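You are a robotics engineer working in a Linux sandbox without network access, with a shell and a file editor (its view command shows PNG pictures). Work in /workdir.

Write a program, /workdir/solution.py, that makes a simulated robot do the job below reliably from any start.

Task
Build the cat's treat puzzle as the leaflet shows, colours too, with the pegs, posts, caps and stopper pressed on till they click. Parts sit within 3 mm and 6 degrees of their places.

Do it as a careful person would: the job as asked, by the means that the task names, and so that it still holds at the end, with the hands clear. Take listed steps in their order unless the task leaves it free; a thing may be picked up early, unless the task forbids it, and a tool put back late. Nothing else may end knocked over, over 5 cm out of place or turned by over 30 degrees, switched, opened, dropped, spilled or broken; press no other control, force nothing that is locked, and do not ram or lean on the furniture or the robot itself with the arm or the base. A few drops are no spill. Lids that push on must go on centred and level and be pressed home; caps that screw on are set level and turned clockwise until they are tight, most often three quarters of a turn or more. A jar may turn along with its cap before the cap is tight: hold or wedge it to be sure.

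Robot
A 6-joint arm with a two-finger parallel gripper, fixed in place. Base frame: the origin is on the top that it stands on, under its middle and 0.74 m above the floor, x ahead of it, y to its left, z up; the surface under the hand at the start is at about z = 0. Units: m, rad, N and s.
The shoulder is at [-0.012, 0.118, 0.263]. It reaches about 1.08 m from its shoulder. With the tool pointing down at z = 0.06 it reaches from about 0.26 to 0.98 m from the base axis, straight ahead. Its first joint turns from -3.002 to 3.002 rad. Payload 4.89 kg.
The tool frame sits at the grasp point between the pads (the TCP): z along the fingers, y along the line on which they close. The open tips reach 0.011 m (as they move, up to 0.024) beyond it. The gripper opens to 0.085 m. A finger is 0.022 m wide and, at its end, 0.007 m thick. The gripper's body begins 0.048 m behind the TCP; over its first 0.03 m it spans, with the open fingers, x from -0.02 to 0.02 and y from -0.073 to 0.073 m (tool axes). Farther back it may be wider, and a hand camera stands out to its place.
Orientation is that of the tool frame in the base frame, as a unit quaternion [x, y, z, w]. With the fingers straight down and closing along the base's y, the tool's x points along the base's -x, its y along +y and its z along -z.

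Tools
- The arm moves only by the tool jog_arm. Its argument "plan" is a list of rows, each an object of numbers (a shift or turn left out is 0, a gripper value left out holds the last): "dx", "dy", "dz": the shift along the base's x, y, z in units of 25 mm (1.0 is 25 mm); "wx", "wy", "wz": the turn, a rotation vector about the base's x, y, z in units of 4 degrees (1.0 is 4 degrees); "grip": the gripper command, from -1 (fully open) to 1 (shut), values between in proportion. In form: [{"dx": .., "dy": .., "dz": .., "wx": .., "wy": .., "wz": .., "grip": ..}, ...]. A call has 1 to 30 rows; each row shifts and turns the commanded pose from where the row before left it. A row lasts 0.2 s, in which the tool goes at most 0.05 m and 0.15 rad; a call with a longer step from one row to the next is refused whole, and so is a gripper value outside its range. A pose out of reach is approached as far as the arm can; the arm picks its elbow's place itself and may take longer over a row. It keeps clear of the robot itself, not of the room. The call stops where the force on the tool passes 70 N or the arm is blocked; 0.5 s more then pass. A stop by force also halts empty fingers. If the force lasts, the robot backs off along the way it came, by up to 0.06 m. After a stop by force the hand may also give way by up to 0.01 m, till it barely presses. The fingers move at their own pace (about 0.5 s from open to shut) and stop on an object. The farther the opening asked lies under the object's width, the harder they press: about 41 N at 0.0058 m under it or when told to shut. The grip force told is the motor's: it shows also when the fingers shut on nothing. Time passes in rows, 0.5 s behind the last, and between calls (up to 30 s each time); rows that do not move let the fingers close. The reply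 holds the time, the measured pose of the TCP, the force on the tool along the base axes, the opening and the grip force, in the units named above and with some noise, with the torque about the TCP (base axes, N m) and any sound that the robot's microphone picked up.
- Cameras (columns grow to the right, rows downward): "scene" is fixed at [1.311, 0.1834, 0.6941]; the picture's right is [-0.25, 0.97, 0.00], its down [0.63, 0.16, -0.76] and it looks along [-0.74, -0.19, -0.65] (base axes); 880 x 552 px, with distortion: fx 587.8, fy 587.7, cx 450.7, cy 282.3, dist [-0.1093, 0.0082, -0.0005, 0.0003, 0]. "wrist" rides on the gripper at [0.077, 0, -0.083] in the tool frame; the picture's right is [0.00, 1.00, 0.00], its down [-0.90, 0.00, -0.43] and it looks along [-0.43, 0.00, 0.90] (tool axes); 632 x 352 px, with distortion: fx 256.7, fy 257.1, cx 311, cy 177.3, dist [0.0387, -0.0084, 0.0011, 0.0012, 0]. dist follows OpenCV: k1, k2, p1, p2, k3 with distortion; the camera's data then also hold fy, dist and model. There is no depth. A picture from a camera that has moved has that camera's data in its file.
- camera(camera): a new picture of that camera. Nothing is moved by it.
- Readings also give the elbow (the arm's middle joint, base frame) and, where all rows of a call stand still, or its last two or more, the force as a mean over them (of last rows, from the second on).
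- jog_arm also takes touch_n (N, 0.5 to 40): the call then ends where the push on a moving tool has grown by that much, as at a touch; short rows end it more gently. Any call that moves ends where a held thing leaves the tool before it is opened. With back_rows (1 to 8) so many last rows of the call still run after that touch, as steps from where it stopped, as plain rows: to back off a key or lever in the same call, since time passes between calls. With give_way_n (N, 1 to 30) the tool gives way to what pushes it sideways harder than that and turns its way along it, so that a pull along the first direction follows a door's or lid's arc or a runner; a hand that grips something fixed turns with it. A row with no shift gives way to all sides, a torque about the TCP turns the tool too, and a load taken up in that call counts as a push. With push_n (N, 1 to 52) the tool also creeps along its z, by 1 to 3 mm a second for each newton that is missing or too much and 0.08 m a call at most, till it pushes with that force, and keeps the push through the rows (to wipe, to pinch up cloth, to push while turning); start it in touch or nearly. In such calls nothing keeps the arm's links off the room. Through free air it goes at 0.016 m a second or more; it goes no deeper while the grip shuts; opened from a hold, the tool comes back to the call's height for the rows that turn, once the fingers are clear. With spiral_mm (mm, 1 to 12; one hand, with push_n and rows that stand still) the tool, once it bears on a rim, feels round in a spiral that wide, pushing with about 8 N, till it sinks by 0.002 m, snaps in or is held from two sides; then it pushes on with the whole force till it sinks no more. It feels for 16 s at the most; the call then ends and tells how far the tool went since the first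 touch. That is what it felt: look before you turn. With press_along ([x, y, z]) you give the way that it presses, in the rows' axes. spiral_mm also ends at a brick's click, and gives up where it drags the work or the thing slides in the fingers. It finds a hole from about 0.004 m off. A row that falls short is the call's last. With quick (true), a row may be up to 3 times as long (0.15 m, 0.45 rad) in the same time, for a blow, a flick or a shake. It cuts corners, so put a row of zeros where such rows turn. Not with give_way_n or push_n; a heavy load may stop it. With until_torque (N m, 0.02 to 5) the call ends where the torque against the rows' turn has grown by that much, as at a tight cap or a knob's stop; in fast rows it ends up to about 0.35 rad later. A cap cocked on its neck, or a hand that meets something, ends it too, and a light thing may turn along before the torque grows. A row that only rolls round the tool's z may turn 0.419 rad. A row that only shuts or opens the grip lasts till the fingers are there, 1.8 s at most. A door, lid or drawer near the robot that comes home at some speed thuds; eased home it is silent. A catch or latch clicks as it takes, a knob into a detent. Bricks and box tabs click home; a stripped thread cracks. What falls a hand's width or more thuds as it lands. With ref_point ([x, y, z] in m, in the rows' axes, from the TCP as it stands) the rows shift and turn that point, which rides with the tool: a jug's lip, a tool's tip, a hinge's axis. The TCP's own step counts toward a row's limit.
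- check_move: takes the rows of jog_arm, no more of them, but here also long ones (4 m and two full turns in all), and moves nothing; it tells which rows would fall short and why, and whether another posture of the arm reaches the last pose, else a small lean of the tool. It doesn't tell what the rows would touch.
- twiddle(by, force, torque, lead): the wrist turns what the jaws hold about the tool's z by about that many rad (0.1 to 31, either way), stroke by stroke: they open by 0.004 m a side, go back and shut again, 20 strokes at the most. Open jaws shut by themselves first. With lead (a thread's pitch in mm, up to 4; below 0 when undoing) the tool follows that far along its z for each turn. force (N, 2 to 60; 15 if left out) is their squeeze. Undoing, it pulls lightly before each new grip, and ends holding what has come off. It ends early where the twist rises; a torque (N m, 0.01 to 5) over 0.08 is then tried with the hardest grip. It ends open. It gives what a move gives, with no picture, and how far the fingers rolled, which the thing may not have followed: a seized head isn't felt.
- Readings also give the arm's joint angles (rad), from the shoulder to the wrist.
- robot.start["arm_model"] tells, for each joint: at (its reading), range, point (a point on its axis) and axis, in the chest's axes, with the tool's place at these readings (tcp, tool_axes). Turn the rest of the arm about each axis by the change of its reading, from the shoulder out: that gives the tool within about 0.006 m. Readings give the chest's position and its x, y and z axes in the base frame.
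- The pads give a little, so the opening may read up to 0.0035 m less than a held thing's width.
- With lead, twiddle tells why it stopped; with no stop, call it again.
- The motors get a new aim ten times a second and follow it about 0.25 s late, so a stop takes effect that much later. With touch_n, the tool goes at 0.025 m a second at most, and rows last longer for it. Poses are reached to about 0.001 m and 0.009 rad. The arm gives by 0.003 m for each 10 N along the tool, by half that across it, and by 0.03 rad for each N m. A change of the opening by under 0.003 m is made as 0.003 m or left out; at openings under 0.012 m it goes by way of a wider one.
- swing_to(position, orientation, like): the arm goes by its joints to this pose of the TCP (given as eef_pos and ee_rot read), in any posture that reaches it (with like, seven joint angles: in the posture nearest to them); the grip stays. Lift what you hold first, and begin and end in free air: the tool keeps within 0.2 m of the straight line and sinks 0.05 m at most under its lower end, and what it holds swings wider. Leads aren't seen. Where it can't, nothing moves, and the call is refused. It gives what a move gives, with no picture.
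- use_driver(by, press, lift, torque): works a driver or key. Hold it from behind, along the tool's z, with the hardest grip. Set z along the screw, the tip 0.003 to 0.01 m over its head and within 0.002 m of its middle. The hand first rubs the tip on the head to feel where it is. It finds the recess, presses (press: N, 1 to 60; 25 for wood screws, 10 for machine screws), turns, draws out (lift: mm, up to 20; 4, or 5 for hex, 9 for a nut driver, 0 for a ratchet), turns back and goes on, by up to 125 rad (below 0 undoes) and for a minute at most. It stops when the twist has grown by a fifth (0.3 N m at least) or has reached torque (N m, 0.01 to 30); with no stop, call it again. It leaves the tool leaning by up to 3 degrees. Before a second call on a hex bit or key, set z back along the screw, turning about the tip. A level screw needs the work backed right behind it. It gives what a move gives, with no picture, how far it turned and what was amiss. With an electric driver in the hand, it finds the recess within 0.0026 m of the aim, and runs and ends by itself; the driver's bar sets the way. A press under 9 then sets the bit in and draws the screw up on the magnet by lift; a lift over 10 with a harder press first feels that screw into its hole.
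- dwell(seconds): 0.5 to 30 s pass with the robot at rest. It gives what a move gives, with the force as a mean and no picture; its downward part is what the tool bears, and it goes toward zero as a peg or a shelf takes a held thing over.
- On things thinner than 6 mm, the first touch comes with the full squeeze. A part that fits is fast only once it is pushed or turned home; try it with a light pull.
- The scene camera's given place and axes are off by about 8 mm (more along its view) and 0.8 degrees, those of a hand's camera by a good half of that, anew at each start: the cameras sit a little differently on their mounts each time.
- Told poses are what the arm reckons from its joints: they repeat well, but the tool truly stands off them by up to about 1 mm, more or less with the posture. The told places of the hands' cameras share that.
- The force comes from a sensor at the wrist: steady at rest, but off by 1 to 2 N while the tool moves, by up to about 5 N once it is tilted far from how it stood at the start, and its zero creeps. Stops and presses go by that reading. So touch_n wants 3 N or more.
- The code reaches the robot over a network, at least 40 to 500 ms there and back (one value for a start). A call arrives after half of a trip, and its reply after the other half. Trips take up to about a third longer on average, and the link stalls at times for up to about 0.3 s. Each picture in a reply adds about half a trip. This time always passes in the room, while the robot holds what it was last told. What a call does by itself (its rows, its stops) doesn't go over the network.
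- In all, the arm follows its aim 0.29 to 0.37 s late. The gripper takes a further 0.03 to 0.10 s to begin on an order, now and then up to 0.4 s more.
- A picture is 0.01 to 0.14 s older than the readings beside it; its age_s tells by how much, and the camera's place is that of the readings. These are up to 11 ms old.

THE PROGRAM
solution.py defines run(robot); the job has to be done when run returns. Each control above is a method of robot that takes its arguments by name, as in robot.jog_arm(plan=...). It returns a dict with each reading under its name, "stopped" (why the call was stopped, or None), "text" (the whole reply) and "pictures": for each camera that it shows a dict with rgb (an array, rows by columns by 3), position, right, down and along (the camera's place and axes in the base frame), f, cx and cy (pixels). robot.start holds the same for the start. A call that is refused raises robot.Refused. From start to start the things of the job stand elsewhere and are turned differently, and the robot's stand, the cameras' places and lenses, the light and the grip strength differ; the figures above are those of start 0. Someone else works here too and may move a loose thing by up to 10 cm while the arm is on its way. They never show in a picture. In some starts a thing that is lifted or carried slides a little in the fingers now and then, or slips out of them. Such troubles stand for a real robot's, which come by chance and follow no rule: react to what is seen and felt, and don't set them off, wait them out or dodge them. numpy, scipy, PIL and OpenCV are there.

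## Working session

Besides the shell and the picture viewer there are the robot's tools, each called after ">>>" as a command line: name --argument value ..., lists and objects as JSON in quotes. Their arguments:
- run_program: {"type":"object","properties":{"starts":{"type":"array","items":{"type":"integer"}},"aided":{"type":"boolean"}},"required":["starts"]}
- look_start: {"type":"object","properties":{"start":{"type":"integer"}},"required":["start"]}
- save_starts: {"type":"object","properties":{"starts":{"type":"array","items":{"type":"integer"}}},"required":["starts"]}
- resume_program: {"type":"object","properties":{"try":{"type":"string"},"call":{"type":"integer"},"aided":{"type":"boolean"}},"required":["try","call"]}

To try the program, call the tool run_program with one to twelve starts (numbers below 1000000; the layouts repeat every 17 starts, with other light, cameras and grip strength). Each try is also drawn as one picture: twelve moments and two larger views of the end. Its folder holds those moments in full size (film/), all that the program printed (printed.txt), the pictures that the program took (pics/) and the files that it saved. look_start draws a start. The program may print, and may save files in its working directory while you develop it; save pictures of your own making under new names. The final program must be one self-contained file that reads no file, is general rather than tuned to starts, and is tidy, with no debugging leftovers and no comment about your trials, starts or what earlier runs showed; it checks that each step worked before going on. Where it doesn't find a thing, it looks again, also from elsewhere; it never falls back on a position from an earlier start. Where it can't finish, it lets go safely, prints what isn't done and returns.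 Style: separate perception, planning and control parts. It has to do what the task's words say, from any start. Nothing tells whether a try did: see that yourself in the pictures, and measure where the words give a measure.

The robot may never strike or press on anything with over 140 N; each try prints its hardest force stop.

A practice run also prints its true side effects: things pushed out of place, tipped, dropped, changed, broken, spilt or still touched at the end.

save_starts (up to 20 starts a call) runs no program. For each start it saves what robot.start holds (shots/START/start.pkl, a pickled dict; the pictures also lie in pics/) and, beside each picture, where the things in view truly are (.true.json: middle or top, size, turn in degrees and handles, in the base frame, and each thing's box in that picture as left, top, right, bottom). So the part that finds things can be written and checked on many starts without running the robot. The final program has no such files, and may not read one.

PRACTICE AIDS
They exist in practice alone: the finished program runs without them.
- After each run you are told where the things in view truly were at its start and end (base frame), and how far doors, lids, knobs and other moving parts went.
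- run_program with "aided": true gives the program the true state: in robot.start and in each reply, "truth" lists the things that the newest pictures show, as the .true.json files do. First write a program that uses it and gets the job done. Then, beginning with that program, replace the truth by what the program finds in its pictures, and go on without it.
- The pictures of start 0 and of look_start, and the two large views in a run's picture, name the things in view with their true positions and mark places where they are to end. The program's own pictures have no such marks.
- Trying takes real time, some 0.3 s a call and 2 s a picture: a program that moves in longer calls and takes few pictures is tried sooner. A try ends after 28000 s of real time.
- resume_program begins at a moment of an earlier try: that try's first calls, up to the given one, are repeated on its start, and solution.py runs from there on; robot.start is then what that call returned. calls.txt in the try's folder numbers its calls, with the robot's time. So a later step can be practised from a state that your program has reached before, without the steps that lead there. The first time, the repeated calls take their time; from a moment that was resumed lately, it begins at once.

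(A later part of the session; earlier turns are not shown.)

```bash
cd /workdir && cat src/80_build.py
```

```text
# ======================================================================================
# Control: building
# ======================================================================================

CLEAR_OF_HOLE = 0.018           # the height over a hole's mouth from which the hand takes a last look
TIP_PUSHES = (25, 38, 52)       # N
GRIP_PUSHES = (0.35, 0.62, 0.78)    # as shares of the grip's force; a part slides between the pads under a harder push
TAPS = np.array([(2, 0), (-2, 0), (1, 1.7), (-1, -1.7), (-1, 1.7), (1, -1.7), (4, 0), (-4, 0), (3, 1.7), (-3, -1.7),
                 (3, -1.7), (-3, 1.7)]) * MM        # along the pads and across them


class Builder:
    def __init__(self, robot):
        self.table, self.hand = Table(), Hand(robot)
        self.pilot = Pilot(self.hand, self.table)
        self.surveyor = Surveyor(self.pilot)
        self.places = []
        self.latched = set()                    # the places at which a part has clicked
        self.stuck = set()                      # those at which pressing did not get it home
        self.spots = []                         # free spots for putting the held part down
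        self.setbacks = 0                       # since the last part went home
        self.misses = 0                         # vain tries to seat the held part

    def is_done(self, place):
        return place in self.table.seated and (place in self.latched or not place.clicks)

    def build(self):
        steps = self.surveyor.survey()
        self.places = [place for step in steps for place in step]
        for _ in range(3):
            for step in steps:
                self.do_step(step)
            self.surveyor.retried(self.inspect)
            if all(map(self.is_done, self.places)):
                return

    def do_step(self, step):
        self.setbacks = 0
        for _ in range(10 + 10 * len(step)):
            todo = [place for place in step if not self.is_done(place) and all(base in self.table.seated for base in place.bases)]
            if not todo and not self.pilot.load or self.setbacks > 7:
                break
            try:
                unlatched = [place for place in todo if place in self.table.seated]
                if self.pilot.load:
                    self.deliver(todo)
                elif unlatched:
                    self.press_home(unlatched[0])
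                elif not self.fetch(todo):
                    break
            except Setback as setback:
                print(f"setback: {setback}")
                self.setbacks += 1
                self.check_load()
        self.let_go()

    def check_load(self):
        """Notes it if the held part has left the fingers."""
        load = self.pilot.load
        if load and self.hand.opening < self.pilot.pinch.width * MM - 5 * MM:
            print(f"the {load.shape.name} has slipped out")
            self.surveyor.lose(Thing(load.shape, self.hand.tool @ load.pose))
            self.pilot.load = None

    # ---- taking a part

    def fetch(self, places):
        """Takes a part for one of some places, or one that is in its way; tells whether there is any to take."""
        table, shapes = self.table, list(dict.fromkeys(place.shape for place in places))
        self.pilot.rise()
        self.surveyor.watch_leaflet()
        for shape in [s for s in self.surveyor.last_seen if table.missing(s) > 0]:
            self.surveyor.hunt(shape)
            self.surveyor.last_seen.pop(shape)
        if not any(t.shape in shapes for t in table.loose) and not any(self.surveyor.hunt(shape) for shape in shapes):
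            return False
        parts = sorted((t for t in table.loose if t.shape in shapes),
                       key=lambda t: (t.tilt < 15 * DEG, -t.pose[2, 3] // 0.008, np.linalg.norm(t.centre - table.board.centre)))
        first = self.setbacks // 2 % len(parts)
        for part in parts[first:] + parts[:first]:
            if part in table.loose and self.take(part, places):
                return True
        for blocker in self.blockers(parts, places):
            if blocker in table.loose and self.take(blocker, []):
                return True
        raise Setback("no part can be taken as things lie")

    def blockers(self, parts, places):
        """The loose parts that lie on some places or nearest to some parts."""
        for place in places:
            yield from self.table.in_the_way(place)
        points = [t.centre for t in parts] + [self.table.home(place).centre for place in places]
        distances = {t: t.distance(np.array(points)).min() for t in self.table.loose if t not in parts}
        yield from [t for t in sorted(distances, key=distances.get) if distances[t] < 0.1][:3]

    def take(self, part, places):
        """Picks a part up so that it can be seated, or else put down better; tells whether there is a way to."""
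        table, pilot = self.table, self.pilot
        views = self.surveyor.examine(part)
        if views is None:
            raise Setback(f"the {part.shape.name} is not where it was")
        print("  take", part.shape.name, "tilt", round(part.tilt / DEG), part.centre * 1e3)  # DEV
        for place in places:
            if place.shape is part.shape and place not in self.stuck and self.sits_in(part, place):
                table.loose.remove(part)
                table.seated.append(place)
                return True
        stops = list(itertools.islice(plan_pickups(pilot.room(part), self.hand.tool, part, home_goals(table, part, places)), 12))
        self.spots = []
        if not stops:
            self.spots = self.surveyor.find_spots(part.centre)
            goals = parking_goals(part.shape, self.spots, max(part.tilt + 10 * DEG, min(part.shape.tilts) * DEG))
            stops = list(itertools.islice(plan_pickups(pilot.room(part), self.hand.tool, part, goals), 12))
        if not stops:
            return False
        first = 2 * self.setbacks % len(stops)
        stop = pilot.go(stops[first:] + stops[:first], lambda stop: stop.hover, lambda stop: stop.opening)
        print("   pick w", stop.pinch.width, "open", round(stop.opening * 1e3), "cost", round(stop.cost, 1), "lean", round(angle_between(stop.tool[:3, 2], -Z) / DEG), "to", stop.goal.place and stop.goal.place.spot)  # DEV
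        self.close_on(part, stop, views)
        return True

    def close_on(self, part, stop, views):
        """From over a part: takes a last look, goes down round it, grips it and lifts it."""
        table, hand, shape = self.table, self.hand, part.shape
        hand.settle(stop.hover)
        view, others = hand.wrist_view(), table.besides(part)
        now = table.settled(shape, stop.part.pose, views + [view] * 2, others, (4, 3, 2, 1.5))
        last = judged(shape, now.pose, [view], others, shaded=True)
        print("      hover", round(now.score, 2), round(last.score, 2), round(last.seen), (now.centre - stop.part.centre) * 1e3, round(gap(now.pose, stop.part.pose)[1] / DEG, 1))  # DEV
        if last.score < LOST and last.seen > 30 or np.linalg.norm(now.centre - stop.part.centre) > 4 * MM:
            raise Setback(f"the {shape.name} has moved")
        tool = shifted(stop.tool, (now.centre - stop.part.centre) * (1, 1, 0))
        hand.settle(shifted(tool, Z * (hand.tool[2, 3] - tool[2, 3])), Z * tip_reach(stop.opening))
        aim = shifted(hand.tool, Z * (tool[2, 3] - hand.tool[2, 3]))
        if hand.feel(shifted(aim, 6 * MM * Z), 5) or hand.feel(aim, 4, 2 * MM):
            print("      touch at", round((hand.tool[2, 3] - aim[2, 3]) * 1e3, 1))  # DEV
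            if hand.tool[2, 3] > aim[2, 3] + 2.5 * MM:
                raise Setback(f"the fingers met something beside the {shape.name}")
            hand.withdraw(2 * MM)
        hand.set_opening(0)
        print("      grip", round(hand.opening * 1e3, 1), hand.force - hand.idle_force, (hand.tool - tool)[:3, 3] * 1e3)  # DEV
        if not -4.5 * MM < hand.opening - stop.pinch.width * MM < 1.5 * MM:
            hand.set_opening(stop.opening)
            raise Setback(f"the fingers did not get hold of the {shape.name}")
        table.loose.remove(part)
        load = Thing(shape, inverse(hand.tool) @ now.pose)
        self.pilot.load, self.pilot.pinch, self.misses = Thing(shape, centred(load, stop.pinch)), stop.pinch, 0

    # ---- setting a part down

    def deliver(self, places):
        """Seats the held part in one of some places, or else puts it down where it can be taken better."""
        pilot = self.pilot
        goals = home_goals(self.table, pilot.load, places)
        stops = list(itertools.islice(plan_deliveries(pilot.room(), self.hand.tool, pilot.load, pilot.pinch, goals), 12))
        if (self.misses == 3 or not stops) and self.park(places):
            return
        if not stops:
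            raise Setback(f"there is no room to set the {pilot.load.shape.name} down")
        first = 2 * self.misses % len(stops)
        self.seat(stops[first:] + stops[:first])

    def look_at_load(self):
        """Fits the held part to a new view; gives the view and how far the part is from where it was thought to be."""
        pilot, view = self.pilot, self.hand.wrist_view()
        self.check_load()
        if not pilot.load:
            raise Setback("the hand is empty")
        load = fit_load(pilot.load, view)
        moved = (np.linalg.norm(load.centre - pilot.load.centre), gap(load.pose, pilot.load.pose)[1]) if load.score > LOST else (0, 0)
        pilot.load = load if load.score > LOST else pilot.load
        return view, moved

    def seat(self, stops):
        table, hand, pilot = self.table, self.hand, self.pilot

        def hover(stop):
            return shifted(stop.tool, Z * (stop.goal.place.depth * MM + CLEAR_OF_HOLE))

        try:
            stop = pilot.carry(stops, hover) if self.misses < 2 else pilot.go(stops, hover)
        except Setback:
            self.misses += 1
            raise
        place, spin = stop.goal.place, inverse(table.board.pose) @ stop.goal.pose
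        print("   seat", place.spot, "cost", round(stop.cost, 1), "lean", round(angle_between(stop.tool[:3, 2], -Z) / DEG))  # DEV
        hand.settle(hover(stop))
        view, (slid, swung) = self.look_at_load()
        if not self.surveyor.track(table.board, [view], [Thing(place.shape, hand.tool @ pilot.load.pose)]):
            self.surveyor.resurvey()
            raise Setback("the board has been moved")
        home = table.board.pose @ spin
        if slid > 3 * MM or swung > 3 * DEG or gap(home, stop.goal.pose)[0] > 3 * MM:
            return
        self.misses += 1
        self.insert(place, home)
        self.release(stop.opening, stop.hover[2, 3] - stop.tool[2, 3])
        table.seated.append(place)
        self.stuck.discard(place)
        if hand.clicked and place.clicks:
            self.latched.add(place)
        else:
            self.verify(place, [hand.wrist_view()])
        self.setbacks = 0

    def insert(self, place, home):
        """Lowers the held part into its hole, feels for the hole if it meets the rim, and pushes it home."""
        hand, held, is_peg = self.hand, self.pilot.load.pose, place.shape in PEGS.values()
        tool = home @ inverse(held)

        def height():
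            return (hand.tool @ held)[2, 3] - home[2, 3]

        def descend(to, force, step):
            return hand.feel(shifted(hand.tool, Z * (to - height())), force, step)

        hand.clicked = False
        hand.settle(shifted(tool, Z * height()), held[:3, 3])
        print("      aim error", (hand.tool @ held - home)[:2, 3] * 1e3, rotvec((hand.tool @ held)[:3, :3] @ home[:3, :3].T) / DEG)  # DEV
        if not descend(place.depth * MM + 4 * MM, 5, 5 * MM):
            descend(-4 * MM, 11 if is_peg else 4, 2 * MM)
        print("      touch", round(height() * 1e3, 1), hand.force - hand.idle_force, hand.clicked)  # DEV
        found = height() < place.catch * MM
        if not found and height() < place.depth * MM + 6 * MM:
            found = self.tap_for_hole(tool, place) if is_peg else self.circle_for_hole(tool, place)
        self.check_load()
        if not found or not self.pilot.load:
            hand.relax()
            raise Setback(f"the {place.shape.name} did not go into its place")
        for share in GRIP_PUSHES if place.clicks else GRIP_PUSHES[:1]:
            if not hand.clicked and height() > -3 * MM:
                hand.push(share * hand.squeeze)
                print("      push", round(share * hand.squeeze), round(height() * 1e3, 1), hand.force - hand.idle_force, hand.clicked)  # DEV

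    def circle_for_hole(self, home, place):
        """Rubs the held part round on the rim of its hole; home is the hand's pose with the part in place."""
        hand, rim = self.hand, self.hand.tool[2, 3]
        hand.push(10, 5, spiral_mm=4)
        print("      SPIRAL", (hand.tool - home)[:3, 3] * 1e3, hand.force - hand.idle_force, hand.clicked, str(hand.reply["stopped"])[17:50])  # DEV
        return hand.tool[2, 3] < max(home[2, 3] + place.catch * MM, rim - place.depth * MM + 2.5 * MM)

    def tap_for_hole(self, home, place):
        """Sets a peg down here and there round its hole, since rubbing would swing it between the pads."""
        hand, across = self.hand, unit(home[:3, 1] * (1, 1, 0))
        over, taps = shifted(home, Z * (hand.tool[2, 3] - home[2, 3] + 8 * MM)), [(hand.tool[2, 3], np.zeros(3))]
        for offset in TAPS @ (np.cross(across, Z), across):
            hand.tap(shifted(over, offset), 0.016, 11)
            taps.append((hand.tool[2, 3], offset))
            print("      tap", offset[:2] * 1e3, (hand.tool - home)[:3, 3] * 1e3, hand.force - hand.idle_force, hand.clicked)  # DEV
            (lowest, best), highest = min(taps, key=lambda tap: tap[0]), max(height for height, _ in taps)
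            if hand.clicked or lowest < max(home[2, 3] + place.catch * MM, highest - 4 * MM):
                if best is not offset:
                    hand.tap(shifted(over, best), 0.016, 11)
                return hand.tool[2, 3] < lowest + 2 * MM
        return False

    def release(self, opening, rise):
        self.hand.relax()
        self.hand.set_opening(opening)
        self.pilot.load = None
        self.hand.withdraw(rise)

    def sits_in(self, part, place):
        home = self.table.board.pose @ place.pose
        turned = 0 if part.shape.is_round else abs(wrap(2 * (yaw_of(part.pose) - yaw_of(home)))) / 2
        offset = part.centre - apply(home, part.shape.centre)
        slack = place.catch / 3.6 if place.clicks else 0.65
        return (np.hypot(*offset[:2]) < max(2, 1.7 * slack) * MM and -2.5 * MM < offset[2] < 3.5 * slack * MM
                and max(part.tilt, turned) < max(4.5, 3.3 * slack) * DEG)

    def verify(self, place, views):
        """Makes sure that a part sits in its place; if it does not, it counts as loose again."""
        table, home = self.table, self.table.board.pose @ place.pose
        table.seated.remove(place)
        others = table.besides(None)
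        part = fit(place.shape, home, views, stiffness((0.3, 0.3, 0.2), (0.5, 0.5, 0.5)), others, (3, 2, 1.5), shaded=True)
        print("      verify", round(part.score, 2), round(part.seen), (part.pose - home)[:3, 3] * 1e3, round(gap(part.pose, home)[1] / DEG, 1))  # DEV
        if part.score < LIKELY or not self.sits_in(part, place):
            table.seated.append(place)
            views = self.pilot.look_round(part.centre, 3, others)
            table.seated.remove(place)
            self.surveyor.refresh(views, part.centre)
            home = table.board.pose @ place.pose
            part = max((fit(place.shape, shifted(home, Z * rise), views, LOOSE, others, (6, 4, 3, 2, 1.5))
                        for rise in (0, place.depth * MM / 2, place.depth * MM)), key=lambda t: t.score)
            print("      verify again", round(part.score, 2), round(part.seen), (part.pose - home)[:3, 3] * 1e3, round(gap(part.pose, home)[1] / DEG, 1))  # DEV
        if part.score > LOST and self.sits_in(part, place):
            table.seated.append(place)
            return
        self.latched.discard(place)
        if part.score > LIKELY:
            table.loose.append(part)
        else:
            self.surveyor.lose(part)
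        raise Setback(f"{place} does not sit right")

    def press_home(self, place):
        """Presses a seated part with the shut fingertips until it clicks."""
        table, hand, pilot = self.table, self.hand, self.pilot
        pilot.rise()
        hand.set_opening(0)
        others = [table.home(other) for other in table.seated if other is not place] + table.loose + table.slabs
        tools = plan_presses(Room(hand.arm, others), hand.tool, table.home(place))
        tool = pilot.go(tools, lambda T: shifted(T, Z * CLEAR_OF_HOLE))
        before = table.board.pose
        hand.settle(shifted(tool, Z * CLEAR_OF_HOLE))
        if not self.surveyor.track(table.board, [hand.wrist_view()]):
            self.surveyor.resurvey()
            raise Setback("the board has been moved")
        tool = table.board.pose @ inverse(before) @ tool
        hand.settle(shifted(tool, Z * CLEAR_OF_HOLE), Z * tip_reach(0))
        hand.clicked = False
        touched = hand.feel(shifted(hand.tool, Z * (tool[2, 3] - hand.tool[2, 3] - 4 * MM)), 4, 2 * MM)
        print("   press", place.spot, "touch", round((hand.tool - tool)[2, 3] * 1e3, 1))  # DEV
        for force in TIP_PUSHES if touched else ():
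            if not hand.clicked and -3 * MM < hand.tool[2, 3] - tool[2, 3] < (place.catch + 1) * MM:
                hand.push(force, 10)
                print("      push", force, round((hand.tool - tool)[2, 3] * 1e3, 1), hand.force - hand.idle_force, hand.clicked)  # DEV
        is_home = hand.clicked or touched and abs(hand.tool[2, 3] - tool[2, 3]) < 2 * MM
        hand.relax()
        hand.withdraw(0.025)
        if not hand.clicked:
            self.verify(place, [hand.wrist_view()])
        if is_home:
            self.latched.add(place)
            return
        self.stuck.add(place)
        table.seated.remove(place)
        table.loose.append(table.home(place))
        raise Setback(f"{place} did not click")

    def park(self, places=()):
        """Puts the held part down on a tray, if possible so that it can be taken for one of some places; tells whether
        there is a way to."""
        hand, pilot, shape = self.hand, self.pilot, self.pilot.load.shape
        self.spots = self.spots or self.surveyor.find_spots(hand.tool[:3, 3])
        room, homes = pilot.room(), home_goals(self.table, pilot.load, places)
        stops = list(itertools.islice(plan_deliveries(room, hand.tool, pilot.load, pilot.pinch, parking_goals(shape, self.spots)), 14))
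        if not stops:
            return False
        for stop in stops:
            if homes and stop.part.tilt > 60 * DEG:
                onward = next(plan_pickups(room, stop.tool, stop.part, homes), None)
                stop.cost += onward.cost / 2 if onward else 6
        stop = pilot.carry(sorted(stops, key=lambda stop: stop.cost), lambda stop: shifted(stop.tool, 0.025 * Z))
        print("   park", stop.part.centre * 1e3, "tilt", round(stop.part.tilt / DEG), "cost", round(stop.cost, 1), "lean", round(angle_between(stop.tool[:3, 2], -Z) / DEG))  # DEV
        hand.settle(shifted(stop.tool, 0.025 * Z))
        slid, swung = self.look_at_load()[1]
        if slid > 3 * MM or swung > 6 * DEG:
            return True
        if not hand.feel(shifted(hand.tool, -0.02 * Z), 4):
            hand.feel(shifted(hand.tool, -0.01 * Z), 3, 1.5 * MM)
        part = Thing(shape, hand.tool @ pilot.load.pose)
        print("      down", (part.pose - stop.part.pose)[:3, 3] * 1e3, hand.force - hand.idle_force)  # DEV
        self.table.loose.append(part)
        self.release(stop.opening, stop.hover[2, 3] - stop.tool[2, 3])
        self.spots = []
        return True

    def let_go(self):
        """Leaves the hand empty: the held part goes on a tray, or failing that on whatever is under it."""
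        for _ in range(3):
            try:
                if self.pilot.load:
                    self.park()
            except Setback as setback:
                print(f"setback: {setback}")
                self.check_load()
        if self.pilot.load:
            self.hand.feel(shifted(self.hand.tool, -Z * lowest_point(self.hand.tool, self.hand.opening, self.pilot.load)), 4)
            self.surveyor.lose(Thing(self.pilot.load.shape, self.hand.tool @ self.pilot.load.pose))
            self.release(self.hand.opening + 0.01, 0.03)

    # ---- the end

    def inspect(self):
        """Looks over the board; whatever no longer sits in its place counts as loose again."""
        table = self.table
        views = self.pilot.look_over(levelled(table.board.pose) @ flat_pose(0, 0, 0.03, np.pi / 2))
        self.surveyor.refresh(views, table.board.centre)
        for place in [p for p in table.seated if p not in self.latched and not any(p in other.bases for other in table.seated)]:
            try:
                self.verify(place, views_of(table.home(place).centre, views))
            except Setback as setback:
                print(f"setback: {setback}")

    def finish(self):
        """Lets go, takes the hand clear, and tells what is not done."""
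        try:
            self.let_go()
            self.hand.withdraw(max(0.25 - self.hand.tool[2, 3], 0.01))
            self.hand.set_opening(WIDE)
        except Setback as setback:
            print(f"setback: {setback}")
        undone = [place for place in self.places if not self.is_done(place)]
        for place in undone:
            print(f"not done: {place}" + (" has not clicked" if place in self.table.seated else ""))
        if not undone:
            print("the puzzle is built" if self.places else "not done: nothing is built")


def run(robot):
    builder = Builder(robot)
    try:
        builder.build()
    except Setback as setback:
        print(f"giving up: {setback}")
    finally:
        builder.finish()
```

```bash
cd /workdir && cat dev/lib.py dev/t_cap.py dev/t_cap2.py dev/t_fing2.py dev/capture.py
```

```text
import glob,pickle,json,sys,time,os
for _f in sorted(glob.glob('/workdir/src/*.py')): exec(compile(open(_f).read(),_f,'exec'))
np.set_printoptions(suppress=True,linewidth=160,precision=2)
def draw(view,things,k=1,others=()):
    im=cv2.resize(view.rgb[:,:,::-1],None,fx=k,fy=k,interpolation=cv2.INTER_CUBIC)
    for t in things:
        P,tg,w=t.shape.visible_edges(to_local(t.pose,view.eye));P,uv,n=projected(view,t.pose,P,tg)
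        if not len(P): continue
        ok=view.unhidden(P,[o for o in others if o is not t])
        for q,ww in zip(uv[ok],w[ok]): cv2.circle(im,(int((q[0]+.5)*k),int((q[1]+.5)*k)),0 if k<2 else 1,(255,0,255) if ww==1 else (255,255,0),-1)
    return im
def grid(ims,cols,out='/workdir/dev/z.png'):
    h=max(i.shape[0] for i in ims);w=max(i.shape[1] for i in ims)
    ims=[np.pad(i,((0,h-i.shape[0]),(0,w-i.shape[1]),(0,0))) for i in ims]
    while len(ims)%cols: ims.append(np.zeros_like(ims[0]))
    cv2.imwrite(out,np.vstack([np.hstack(ims[i:i+cols]) for i in range(0,len(ims),cols)]))
def label(im,s):
    im=np.ascontiguousarray(im);cv2.putText(im,str(s),(3,13),0,0.45,(0,0,0),3);cv2.putText(im,str(s),(3,13),0,0.45,(255,255,255),1);return im
def truth(s): return json.load(open(f'/workdir/shots/{s%17}/pics/000_scene.true.json'))['things']
def load_log(path):
    if os.path.isdir(path): path+='/log.pkl'
    out=[]
    with open(path,'rb') as f:
        while True:
            try: out.append(pickle.load(f))
            except Exception: return out
def decoded(reply):
    return {**reply,'pictures':{c:{**p,'rgb':cv2.imdecode(p['rgb'],1)} for c,p in reply['pictures'].items()}}
class EndOfLog(BaseException): pass
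class Replay:
    class Refused(Exception): pass
    def __init__(s,path,until=None): s.log=load_log(path)[:until]; s.start=decoded(s.log[0][2]); s.count=0
    def __getattr__(s,name):
        def call(**a):
            s.count+=1
            if s.count>=len(s.log) or s.log[s.count][0]!=name: raise EndOfLog(f'{s.count} {name}')
            r=s.log[s.count][2]
            if isinstance(r,str): raise s.Refused(r)
            return decoded(r)
        return call
def rundir(n): return glob.glob(f'/workdir/runs/{int(n):03d}_*')[0]
NAMES={'treat cup':CUP,'red cup cover':COVERS['red'],'yellow cup cover':COVERS['yellow'],'blue cup cover':COVERS['blue'],'wavy fence':FENCE,'treat tube':TUBE,'tall peg':PEGS['orange'],'short peg':PEGS['teal'],'forked post':POST,'tube stopper':STOPPER,'post cap':CAP}
def log_views(L,cam,which='wrist'):
    out=[];r0=L[0][2]
    for i,(n,a,r) in enumerate(L):
        if isinstance(r,str): continue
        if 'eef_pos' in r: r0=r
        if n=='camera' and which in r['pictures']:
            T=pose(r0['eef_pos'],Rotation.from_quat(r0['ee_rot']).as_matrix())
            v=View(decoded(r)['pictures'][which],cam,*((T,round(r0['width'],4)) if which=='wrist' else ()));v.call=i;v.truth=r.get('truth');out.append(v)
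    return out
def merged_truth(L):
    out=[]
    for n,a,r in L:
        for t in (r.get('truth') or []) if isinstance(r,dict) else []:
            if not any(o['name']==t['name'] and np.linalg.norm(np.subtract(o['centre'],t['centre']))<.004 for o in out): out.append(t)
    return out
def load_set(run):
    L=load_log(run);cam=Camera();cam.mount,P=pickle.load(open(run+'/set.pkl','rb'));cam.calibrated=True
    return log_views(L,cam),[Thing(s,p) for s,p in zip((BOARD,LEAFLET,TRAY,TRAY),P)],[t for t in merged_truth(L) if t['name'] in NAMES]
def crops(p,V,others=(),text='',n=4,size=200,dots=True):
    out=[]
    for v in views_of(p.centre,V,n):
        c=v.project(p.centre);h=max(p.shape.radius*1.4,.03)*v.K[0,0]/to_local(v.pose,p.centre)[2];k=size/2/h
        M=np.array([[k,0,size/2-k*c[0]],[0,k,size/2-k*c[1]]]);im=cv2.warpAffine(v.rgb[:,:,::-1].copy(),M,(size,size),flags=cv2.INTER_CUBIC)
        P,tg,w=p.shape.visible_edges(to_local(p.pose,v.eye));P,uv,_=projected(v,p.pose,P,tg);ok=v.unhidden(P,others)
        for q,ww in zip(uv[ok]@M[:,:2].T+M[:,2],w[ok]):
            if dots: cv2.circle(im,(int(round(q[0])),int(round(q[1]))),1,(255,0,255) if ww==1 else (255,255,0),-1)
        out.append(im)
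    out+=[np.zeros((size,size,3),np.uint8)]*(n-len(out));out[0]=label(out[0],text);return out
exec(open('/workdir/dev/lib.py').read())
def shapes(): return {s.name:s for s in (*KIT,BOARD,TRAY,LEAFLET)}
def table_from(st):
    SH=shapes();tb=Table();sl=[Thing(SH[n],p) for n,p in st['slabs']];tb.board,tb.leaflet,tb.trays=sl[0],sl[1],sl[2:]
    tb.loose=[Thing(SH[n],p,s) for n,p,s in st['loose']]
    steps=leaflet_steps(['red','yellow','blue'],['orange','teal','orange','teal','orange','teal']);tb.places=[p for s in steps for p in s]
    tb.seated=[p for n,s in st['seated'] for p in tb.places if p.shape.name==n and p.spot==s]
    return tb
def cases(runs,name,most=400):
    out=[]
    for run_ in runs:
        if not os.path.exists(run_+'/states.pkl'): continue
        S=pickle.load(open(run_+'/states.pkl','rb'));L=load_log(run_)[:most]
        cam=Camera();cam.mount,cam.gains,cam.calibrated=S[0]['mount'],S[0]['gains'],True
        V=log_views(L,cam)
        for a,b in zip(S[::2],S[1::2]):
            if a['part'] and a['part'][0]==name and b['call']<most:
                out.append((run_[-7:]+':%d'%b['call'],a,b,[v for v in V if a['call']<v.call<=b['call']]))
    return out
def cap_variant(w,l,h,crease,pw=12.6,pl=30.6):
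    block = Prism(rectangle(w, l), (13.4-h)/2, (13.4+h)/2, pocket=Prism(rectangle(pw, pl), -9, 10))
    return PartShape("cap", (19, 37, 13.4), "black", [block], CAP.pinches, False, (0, 25, 90, 180), crease=crease)
if __name__=='__main__' and sys.argv[0].endswith('t_cap.py'):
    C=cases(sorted(glob.glob('runs/016_start*')),'cap')
    pickle.dump(None,open('/dev/null','wb'))
    ims=[]
    for tag,a,b,V in C:
        p=Thing(CAP,b['part'][1]);ims+=crops(p,V,text=tag+' %d'%(p.tilt/DEG),n=2,size=160,dots=False)
    grid(ims,10);print(len(C))
exec(open('/workdir/dev/t_cap.py').read())
runs=sorted(glob.glob('runs/016_start*'))
C=[c for c in cases(runs,'cap',330) if not any(k in c[0] for k in ('15:200','15:206','15:240','15:266','16:202','t2:156','t7:146'))]
H=[]
for run_ in runs:
    if not os.path.exists(run_+'/loads.pkl'): continue
    caps=pickle.load(open(run_+'/loads.pkl','rb'));cam=Camera();cam.mount,cam.gains,cam.calibrated=caps[0]['mount'],caps[0]['gains'],True
    V={v.call:v for v in log_views(load_log(run_)[:330],cam)};prev=None
    for c in caps:
        fresh=prev is None or not np.allclose(prev,c['prior']);prev=c['post']
        if fresh and c['shape']=='cap' and c['call']<330: H.append((run_[-2:]+':%d'%c['call'],c['prior'],V[c['call']]))
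def variant(w,l,h,ch,crease,pw=12.6,pl=30.6,z0=None):
    o=[(a*(w/2-ch*k1),b*(l/2-ch*k2)) for a,b,ks in ((1,1,((0,1),(1,0))),(-1,1,((1,0),(0,1))),(-1,-1,((0,1),(1,0))),(1,-1,((1,0),(0,1)))) for k1,k2 in ks] if ch else rectangle(w,l)
    z0=(13.4-h)/2 if z0 is None else z0
    block = Prism(o, z0, z0+h, pocket=Prism(rectangle(pw, pl), -9, 10))
    return PartShape("cap", (19, 37, 13.4), "black", [block], CAP.pinches, False, (0, 25, 90, 180), crease=crease)
import builtins
def trial(*p,verbose=False):
    sh=variant(*p);out=[];sw=[]
    for tag,a,b,V in C:
        tb=table_from(b);T=b['part'][1];up=T[2,2]>0.15 and '15:135' not in tag
        c=apply(T,CAP.centre);yw=np.arctan2(T[1,1],T[0,1])-np.pi/2;R=rot(Z*yw)@rot(Y*(0 if up else np.pi))
        c[2]=tb.ground(c[None])[0]+.0067;T=pose(c-R@CAP.centre,R)
        lvl=fit(sh,T,V,stiffness((10,10,.15),(.05,.05,20)),tb.slabs);fr=fit(sh,lvl.pose,V,LOOSE,tb.slabs)
        out.append((lvl.score,fr.score,min(fr.tilt,np.pi-fr.tilt)/DEG,(fr.centre[2]-lvl.centre[2])*1e3))
        if verbose: builtins.print(tag,np.array(out[-1]))
    global print
    def print(*a): sw.append((a[1],a[4],a[6],np.linalg.norm(a[2])))
    for tag,prior,v in H: fit_load(Thing(sh,prior),v)
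    print=builtins.print
    out,sw=np.array(out),np.array(sw)
    if verbose: builtins.print([h[0] for h in H]);builtins.print(sw.T)
    print(p,'lvl %.3f min %.2f free %.3f tilt %.1f dz %.2f'%(out[:,0].mean(),out[:,0].min(),out[:,1].mean(),out[:,2].mean(),out[:,3].mean()),'| hand slid %.2f min %.2f swung %.2f ang %.1f shift %.2f'%(sw[:,0].mean(),sw[:,0].min(),sw[:,1].mean(),np.abs(sw[:,2]).mean(),sw[:,3].mean()),flush=True)
if len(sys.argv)>1:
    for a in sys.argv[1:]: trial(*eval(a),verbose=len(sys.argv)==2)
exec(open('/workdir/dev/lib.py').read())
import re
def calib_set(run_):
    L=load_log(run_)[:60];tr=open(run_+'/trace.txt').read() if os.path.exists(run_+'/trace.txt') else ''
    c=[(int(a),np.array(b.split(),float)) for a,b in re.findall(r'\[(\d+)\] +calibrated [\d.]+ \[(.*?)\]',tr)]
    bo=[(int(a),float(y)) for a,y in re.findall(r'\[(\d+)\] +board [\d.]+ \[.*?\] ([-\d.]+)',tr)]
    if len(c)<2: return None
    cam=Camera();V=log_views(L,cam)
    first=[a for a,y in bo if a<c[-1][0]][-1]
    V=[v for v in V if first<=v.call<=c[-2][0]]+[v for v in V if v.call<=c[-1][0]][-3:]
    return cam,V,flat_pose(*c[-1][1]*(MM,MM,0),bo[-1][1]*DEG)
def pad_edges(opening,dy=0,dz=0,dx=0):
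    w,tip=opening/2+dy*MM,tip_reach(opening)+dz*MM;out=[]
    for s in (1,-1):
        out.append((np.array([(-11*MM-dx*MM,s*w,tip-t*MM) for t in np.arange(3,30,3)]),Z))
        out.append((np.array([(x*MM,s*w,tip) for x in np.arange(-8,9,2)]),X))
        out.append((np.array([(11*MM+dx*MM,s*(w+y*MM),tip) for y in np.arange(1.5,6,.75)]),Y))
    return out
def offsets(v,P,t,reach=6):
    P,uv,n=projected(v,v.tool,P,np.tile(t,(len(P),1)));steps=np.arange(-reach,reach+.01,.25)
    pr=sample(v.lab,uv[:,None]+steps[:,None]*n[:,None],cv2.INTER_CUBIC)
    return (np.linalg.norm(pr[:,4:]-pr[:,:-4],axis=2)).mean(axis=0),steps[2:-2]
if sys.argv[0].endswith('t_fing2.py'):
  seen=set()
  for run_ in sorted(glob.glob('runs/016_*'))+sorted(glob.glob('runs/015_*')):
    s=run_.split('start')[1]
    if s in seen: continue
    r=calib_set(run_)
    if not r: continue
    seen.add(s);cam,V,B=r
    b=calibrate(cam,V[:4],B);b=calibrate(cam,V,levelled(b.pose));res=[]
    for P,t in pad_edges(V[0].opening):
        pr=[offsets(v,P,t) for v in V];res.append(pr[0][1][np.mean([p[0] for p in pr],axis=0).argmax()])
    print(s,len(V),V[0].opening,round(b.score,2),cam.mount[:3,3]*1e3,np.array(res),flush=True)
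# replay a run with the src it was made with; saves in-hand fits and table states
import sys,pickle,os
src=sys.argv[2]
exec(open('/workdir/dev/lib.py').read().replace("/workdir/src/*.py",src+"/*.py"))
run_=sys.argv[1]
rob=Replay(run_,int(sys.argv[3]) if len(sys.argv)>3 else None)
caps=[];states=[]
_fl=fit_load
def fit_load(load,view):
    r=_fl(load,view)
    caps.append(dict(call=rob.count,shape=load.shape.name,prior=load.pose,post=r.pose,score=r.score,mount=view.camera.mount,gains=view.camera.gains,pinch=b.pilot.pinch.width,board=b.table.board.pose))
    return r
def state(tag,part=None):
    t=b.table
    states.append(dict(call=rob.count,tag=tag,part=part and (part.shape.name,part.pose),loose=[(p.shape.name,p.pose,p.score) for p in t.loose],seated=[(p.shape.name,p.spot) for p in t.seated],slabs=[(s.shape.name,s.pose) for s in t.slabs],mount=b.hand.wrist_camera.mount,gains=b.hand.wrist_camera.gains,tool=b.hand.tool))
_ex=Surveyor.examine
def examine(self,part):
    state('before',part);r=_ex(self,part);state('after',part);return r
Surveyor.examine=examine
print=lambda *a,**k:None
b=Builder(rob)
try: b.build()
except EndOfLog as e: sys.stdout.write('end %s\n'%e)
state('end')
pickle.dump(caps,open(run_+'/loads.pkl','wb'));pickle.dump(states,open(run_+'/states.pkl','wb'))
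sys.stdout.write('%s %d caps, count %d\n'%(run_,len(caps),rob.count))
```

```bash
cd /workdir && cat dev/hook.py dev/pics.py dev/calls.py dev/t_plan.py; ls runs | tr '\n' ' '; df -h . | tail -1
```

```text
import pickle, time, traceback
class Recorder:
    def __init__(self, robot):
        self.robot, self.Refused, self.start = robot, robot.Refused, robot.start
        self.file, self.count, self.waited, self.t0 = open("log.pkl", "wb"), 0, 0.0, time.time()
        self.save("start", {}, robot.start)
    def save(self, name, args, reply):
        if isinstance(reply, dict):
            reply = dict(reply)
            reply["pictures"] = {c: {**p, "rgb": cv2.imencode(".png", p["rgb"], [cv2.IMWRITE_PNG_COMPRESSION, 1])[1]} for c, p in (reply.get("pictures") or {}).items()}
        pickle.dump((name, args, reply), self.file); self.file.flush()
    def __getattr__(self, name):
        def call(**args):
            t = time.time(); self.count += 1
            try:
                reply = getattr(self.robot, name)(**args)
            except self.robot.Refused as e:
                self.save(name, args, "refused " + str(e)); print("REFUSED", name, e); raise
            self.waited += time.time() - t
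            self.save(name, args, reply)
            return reply
        return call
_run, _print = run, print
def run(robot):
    global print
    rec = Recorder(robot)
    trace = open("trace.txt", "w")
    def print(*a):
        _print(f"[{rec.count}]", *a, flush=True, file=trace)
        if str(a[0]).startswith(("not done", "the puzzle", "giving")): _print(str(a[0])[:60])
    np.set_printoptions(suppress=True, linewidth=160, precision=2)
    try:
        _run(rec)
    except Exception:
        _print(traceback.format_exc()[-500:]); _print(traceback.format_exc(), file=trace, flush=True)
    _print(f"calls {rec.count} real {time.time()-rec.t0:.0f}s waited {rec.waited:.0f}s began {time.strftime('%H:%M:%S', time.gmtime(rec.t0))}")
exec(open('/workdir/dev/lib.py').read())
# usage: pics.py RUN cols scale call call ...   (a-b = all wrist pictures in that range)
L=load_log(sys.argv[1]);cols,k=int(sys.argv[2]),float(sys.argv[3]);ims=[]
for a in sys.argv[4:]:
    lo,hi=(a.split('-')*2)[:2]
    for i in range(int(lo),int(hi)+1):
        n,_,r=L[i]
        if n=='camera' and isinstance(r,dict):
            for c,p in r['pictures'].items():
                if c=='wrist' or lo==hi:
                    ims.append(label(cv2.resize(cv2.imdecode(p['rgb'],1)[:,:,::-1],None,fx=k,fy=k,interpolation=cv2.INTER_AREA if k<1 else cv2.INTER_CUBIC),i))
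grid(ims,cols);print(len(ims))
exec(open('/workdir/dev/lib.py').read())
L=load_log(sys.argv[1]);a,b=map(int,sys.argv[2].split('-'))
for i in range(a,min(b+1,len(L))):
    n,ar,r=L[i]
    if isinstance(r,str): print(i,n,r[:80]);continue
    o={k:v for k,v in ar.items() if k!='plan'}
    s=''
    if 'eef_pos' in r:
        R=Rotation.from_quat(r['ee_rot']).as_matrix();ln,yw=lean_and_yaw(R)
        s=f"t{r['clock']:.0f} {np.round(np.array(r['eef_pos'])*1e3,1)} yaw {yw/DEG:.0f} lean {np.linalg.norm(ln)/DEG:.0f} F{np.round(r['ft_force'],1)} w{r['width']*1e3:.1f} ff{r['finger_force']:.0f} {r.get('heard') or ''} {str(r['stopped'])[:60] if r['stopped'] else ''}"
    print(i,n,len(ar.get('plan',[])) or '',o or '',s)
exec(open('/workdir/dev/t_find.py').read().split("if __name__")[0])
SH={s.name:s for s in KIT}
for run in sys.argv[1:]:
    V,tb,T=table_of(run);L=load_log(run);r=L[0][2];arm=Arm(r['arm_model'],np.array(r['chest position']))
    tb.loose=[Thing(SH[n],p) for n,p in pickle.load(open(run+'/found.pkl','rb'))]
    start=V[-1].tool;print('==',run)
    for step in leaflet_steps(['red','yellow','blue'],['orange','teal','orange','teal','orange','teal']):
        todo=list(step)
        for part in sorted([p for p in tb.loose if any(pl.shape is p.shape for pl in step)],key=lambda p:-p.tilt):
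            tb.loose.remove(part);room=Room(arm,tb.parts+tb.slabs);t0=time.time()
            st=next(plan_pickups(room,start,part,home_goals(tb,part,todo)),None);how='direct'
            if st is None:
                how='PARK';tr=max(tb.trays,key=lambda t:min([np.linalg.norm(t.centre-p.centre) for p in tb.loose]+[1]))
                st=next(plan_pickups(room,start,part,parking_goals(part.shape,[apply(tr.pose,(0,0,.018))])),None)
            if st is None: print('  NONE',part.shape.name,round(part.tilt/DEG),'%.1fs'%(time.time()-t0))
            else:
                G=inverse(st.part.pose)@st.tool;end=st.goal.pose@G
                if part.tilt>.1 or st.cost>3.5 or how!='direct' or os.environ.get('ALL'): print('  ',how,part.shape.name,'tilt',round(part.tilt/DEG),'cost %.1f'%st.cost,'w',st.pinch.width,'open',round(st.opening*1e3),'tip',apply(G,Z*tip_reach(st.pinch.width*MM))*1e3,'lean',round(angle_between(st.tool[:3,2],-Z)/DEG),round(angle_between(end[:3,2],-Z)/DEG),'camup',st.tool[2,0]>0,st.goal.place and st.goal.place.spot,'%.1fs'%(time.time()-t0))
            pl=st.goal.place if st and st.goal.place else [p for p in todo if p.shape is part.shape][0]
            todo.remove(pl);tb.seated.append(pl)
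002_start16 004_start0 005_start5 006_start5 007_start5 008_start5 009_start1 009_start5 010_start5 011_start5 012_start0 012_start1 012_start10 012_start12 012_start13 012_start15 012_start16 012_start2 012_start4 012_start6 012_start7 012_start9 013_start7 014_start11 014_start6 015_start0 015_start1 015_start10 015_start12 015_start15 015_start16 015_start2 015_start3 015_start4 015_start5 015_start7 015_start9 016_start0 016_start1 016_start10 016_start13 016_start15 016_start16 016_start2 016_start7 /dev/vda        252G  4.2G   77G   6% /
```

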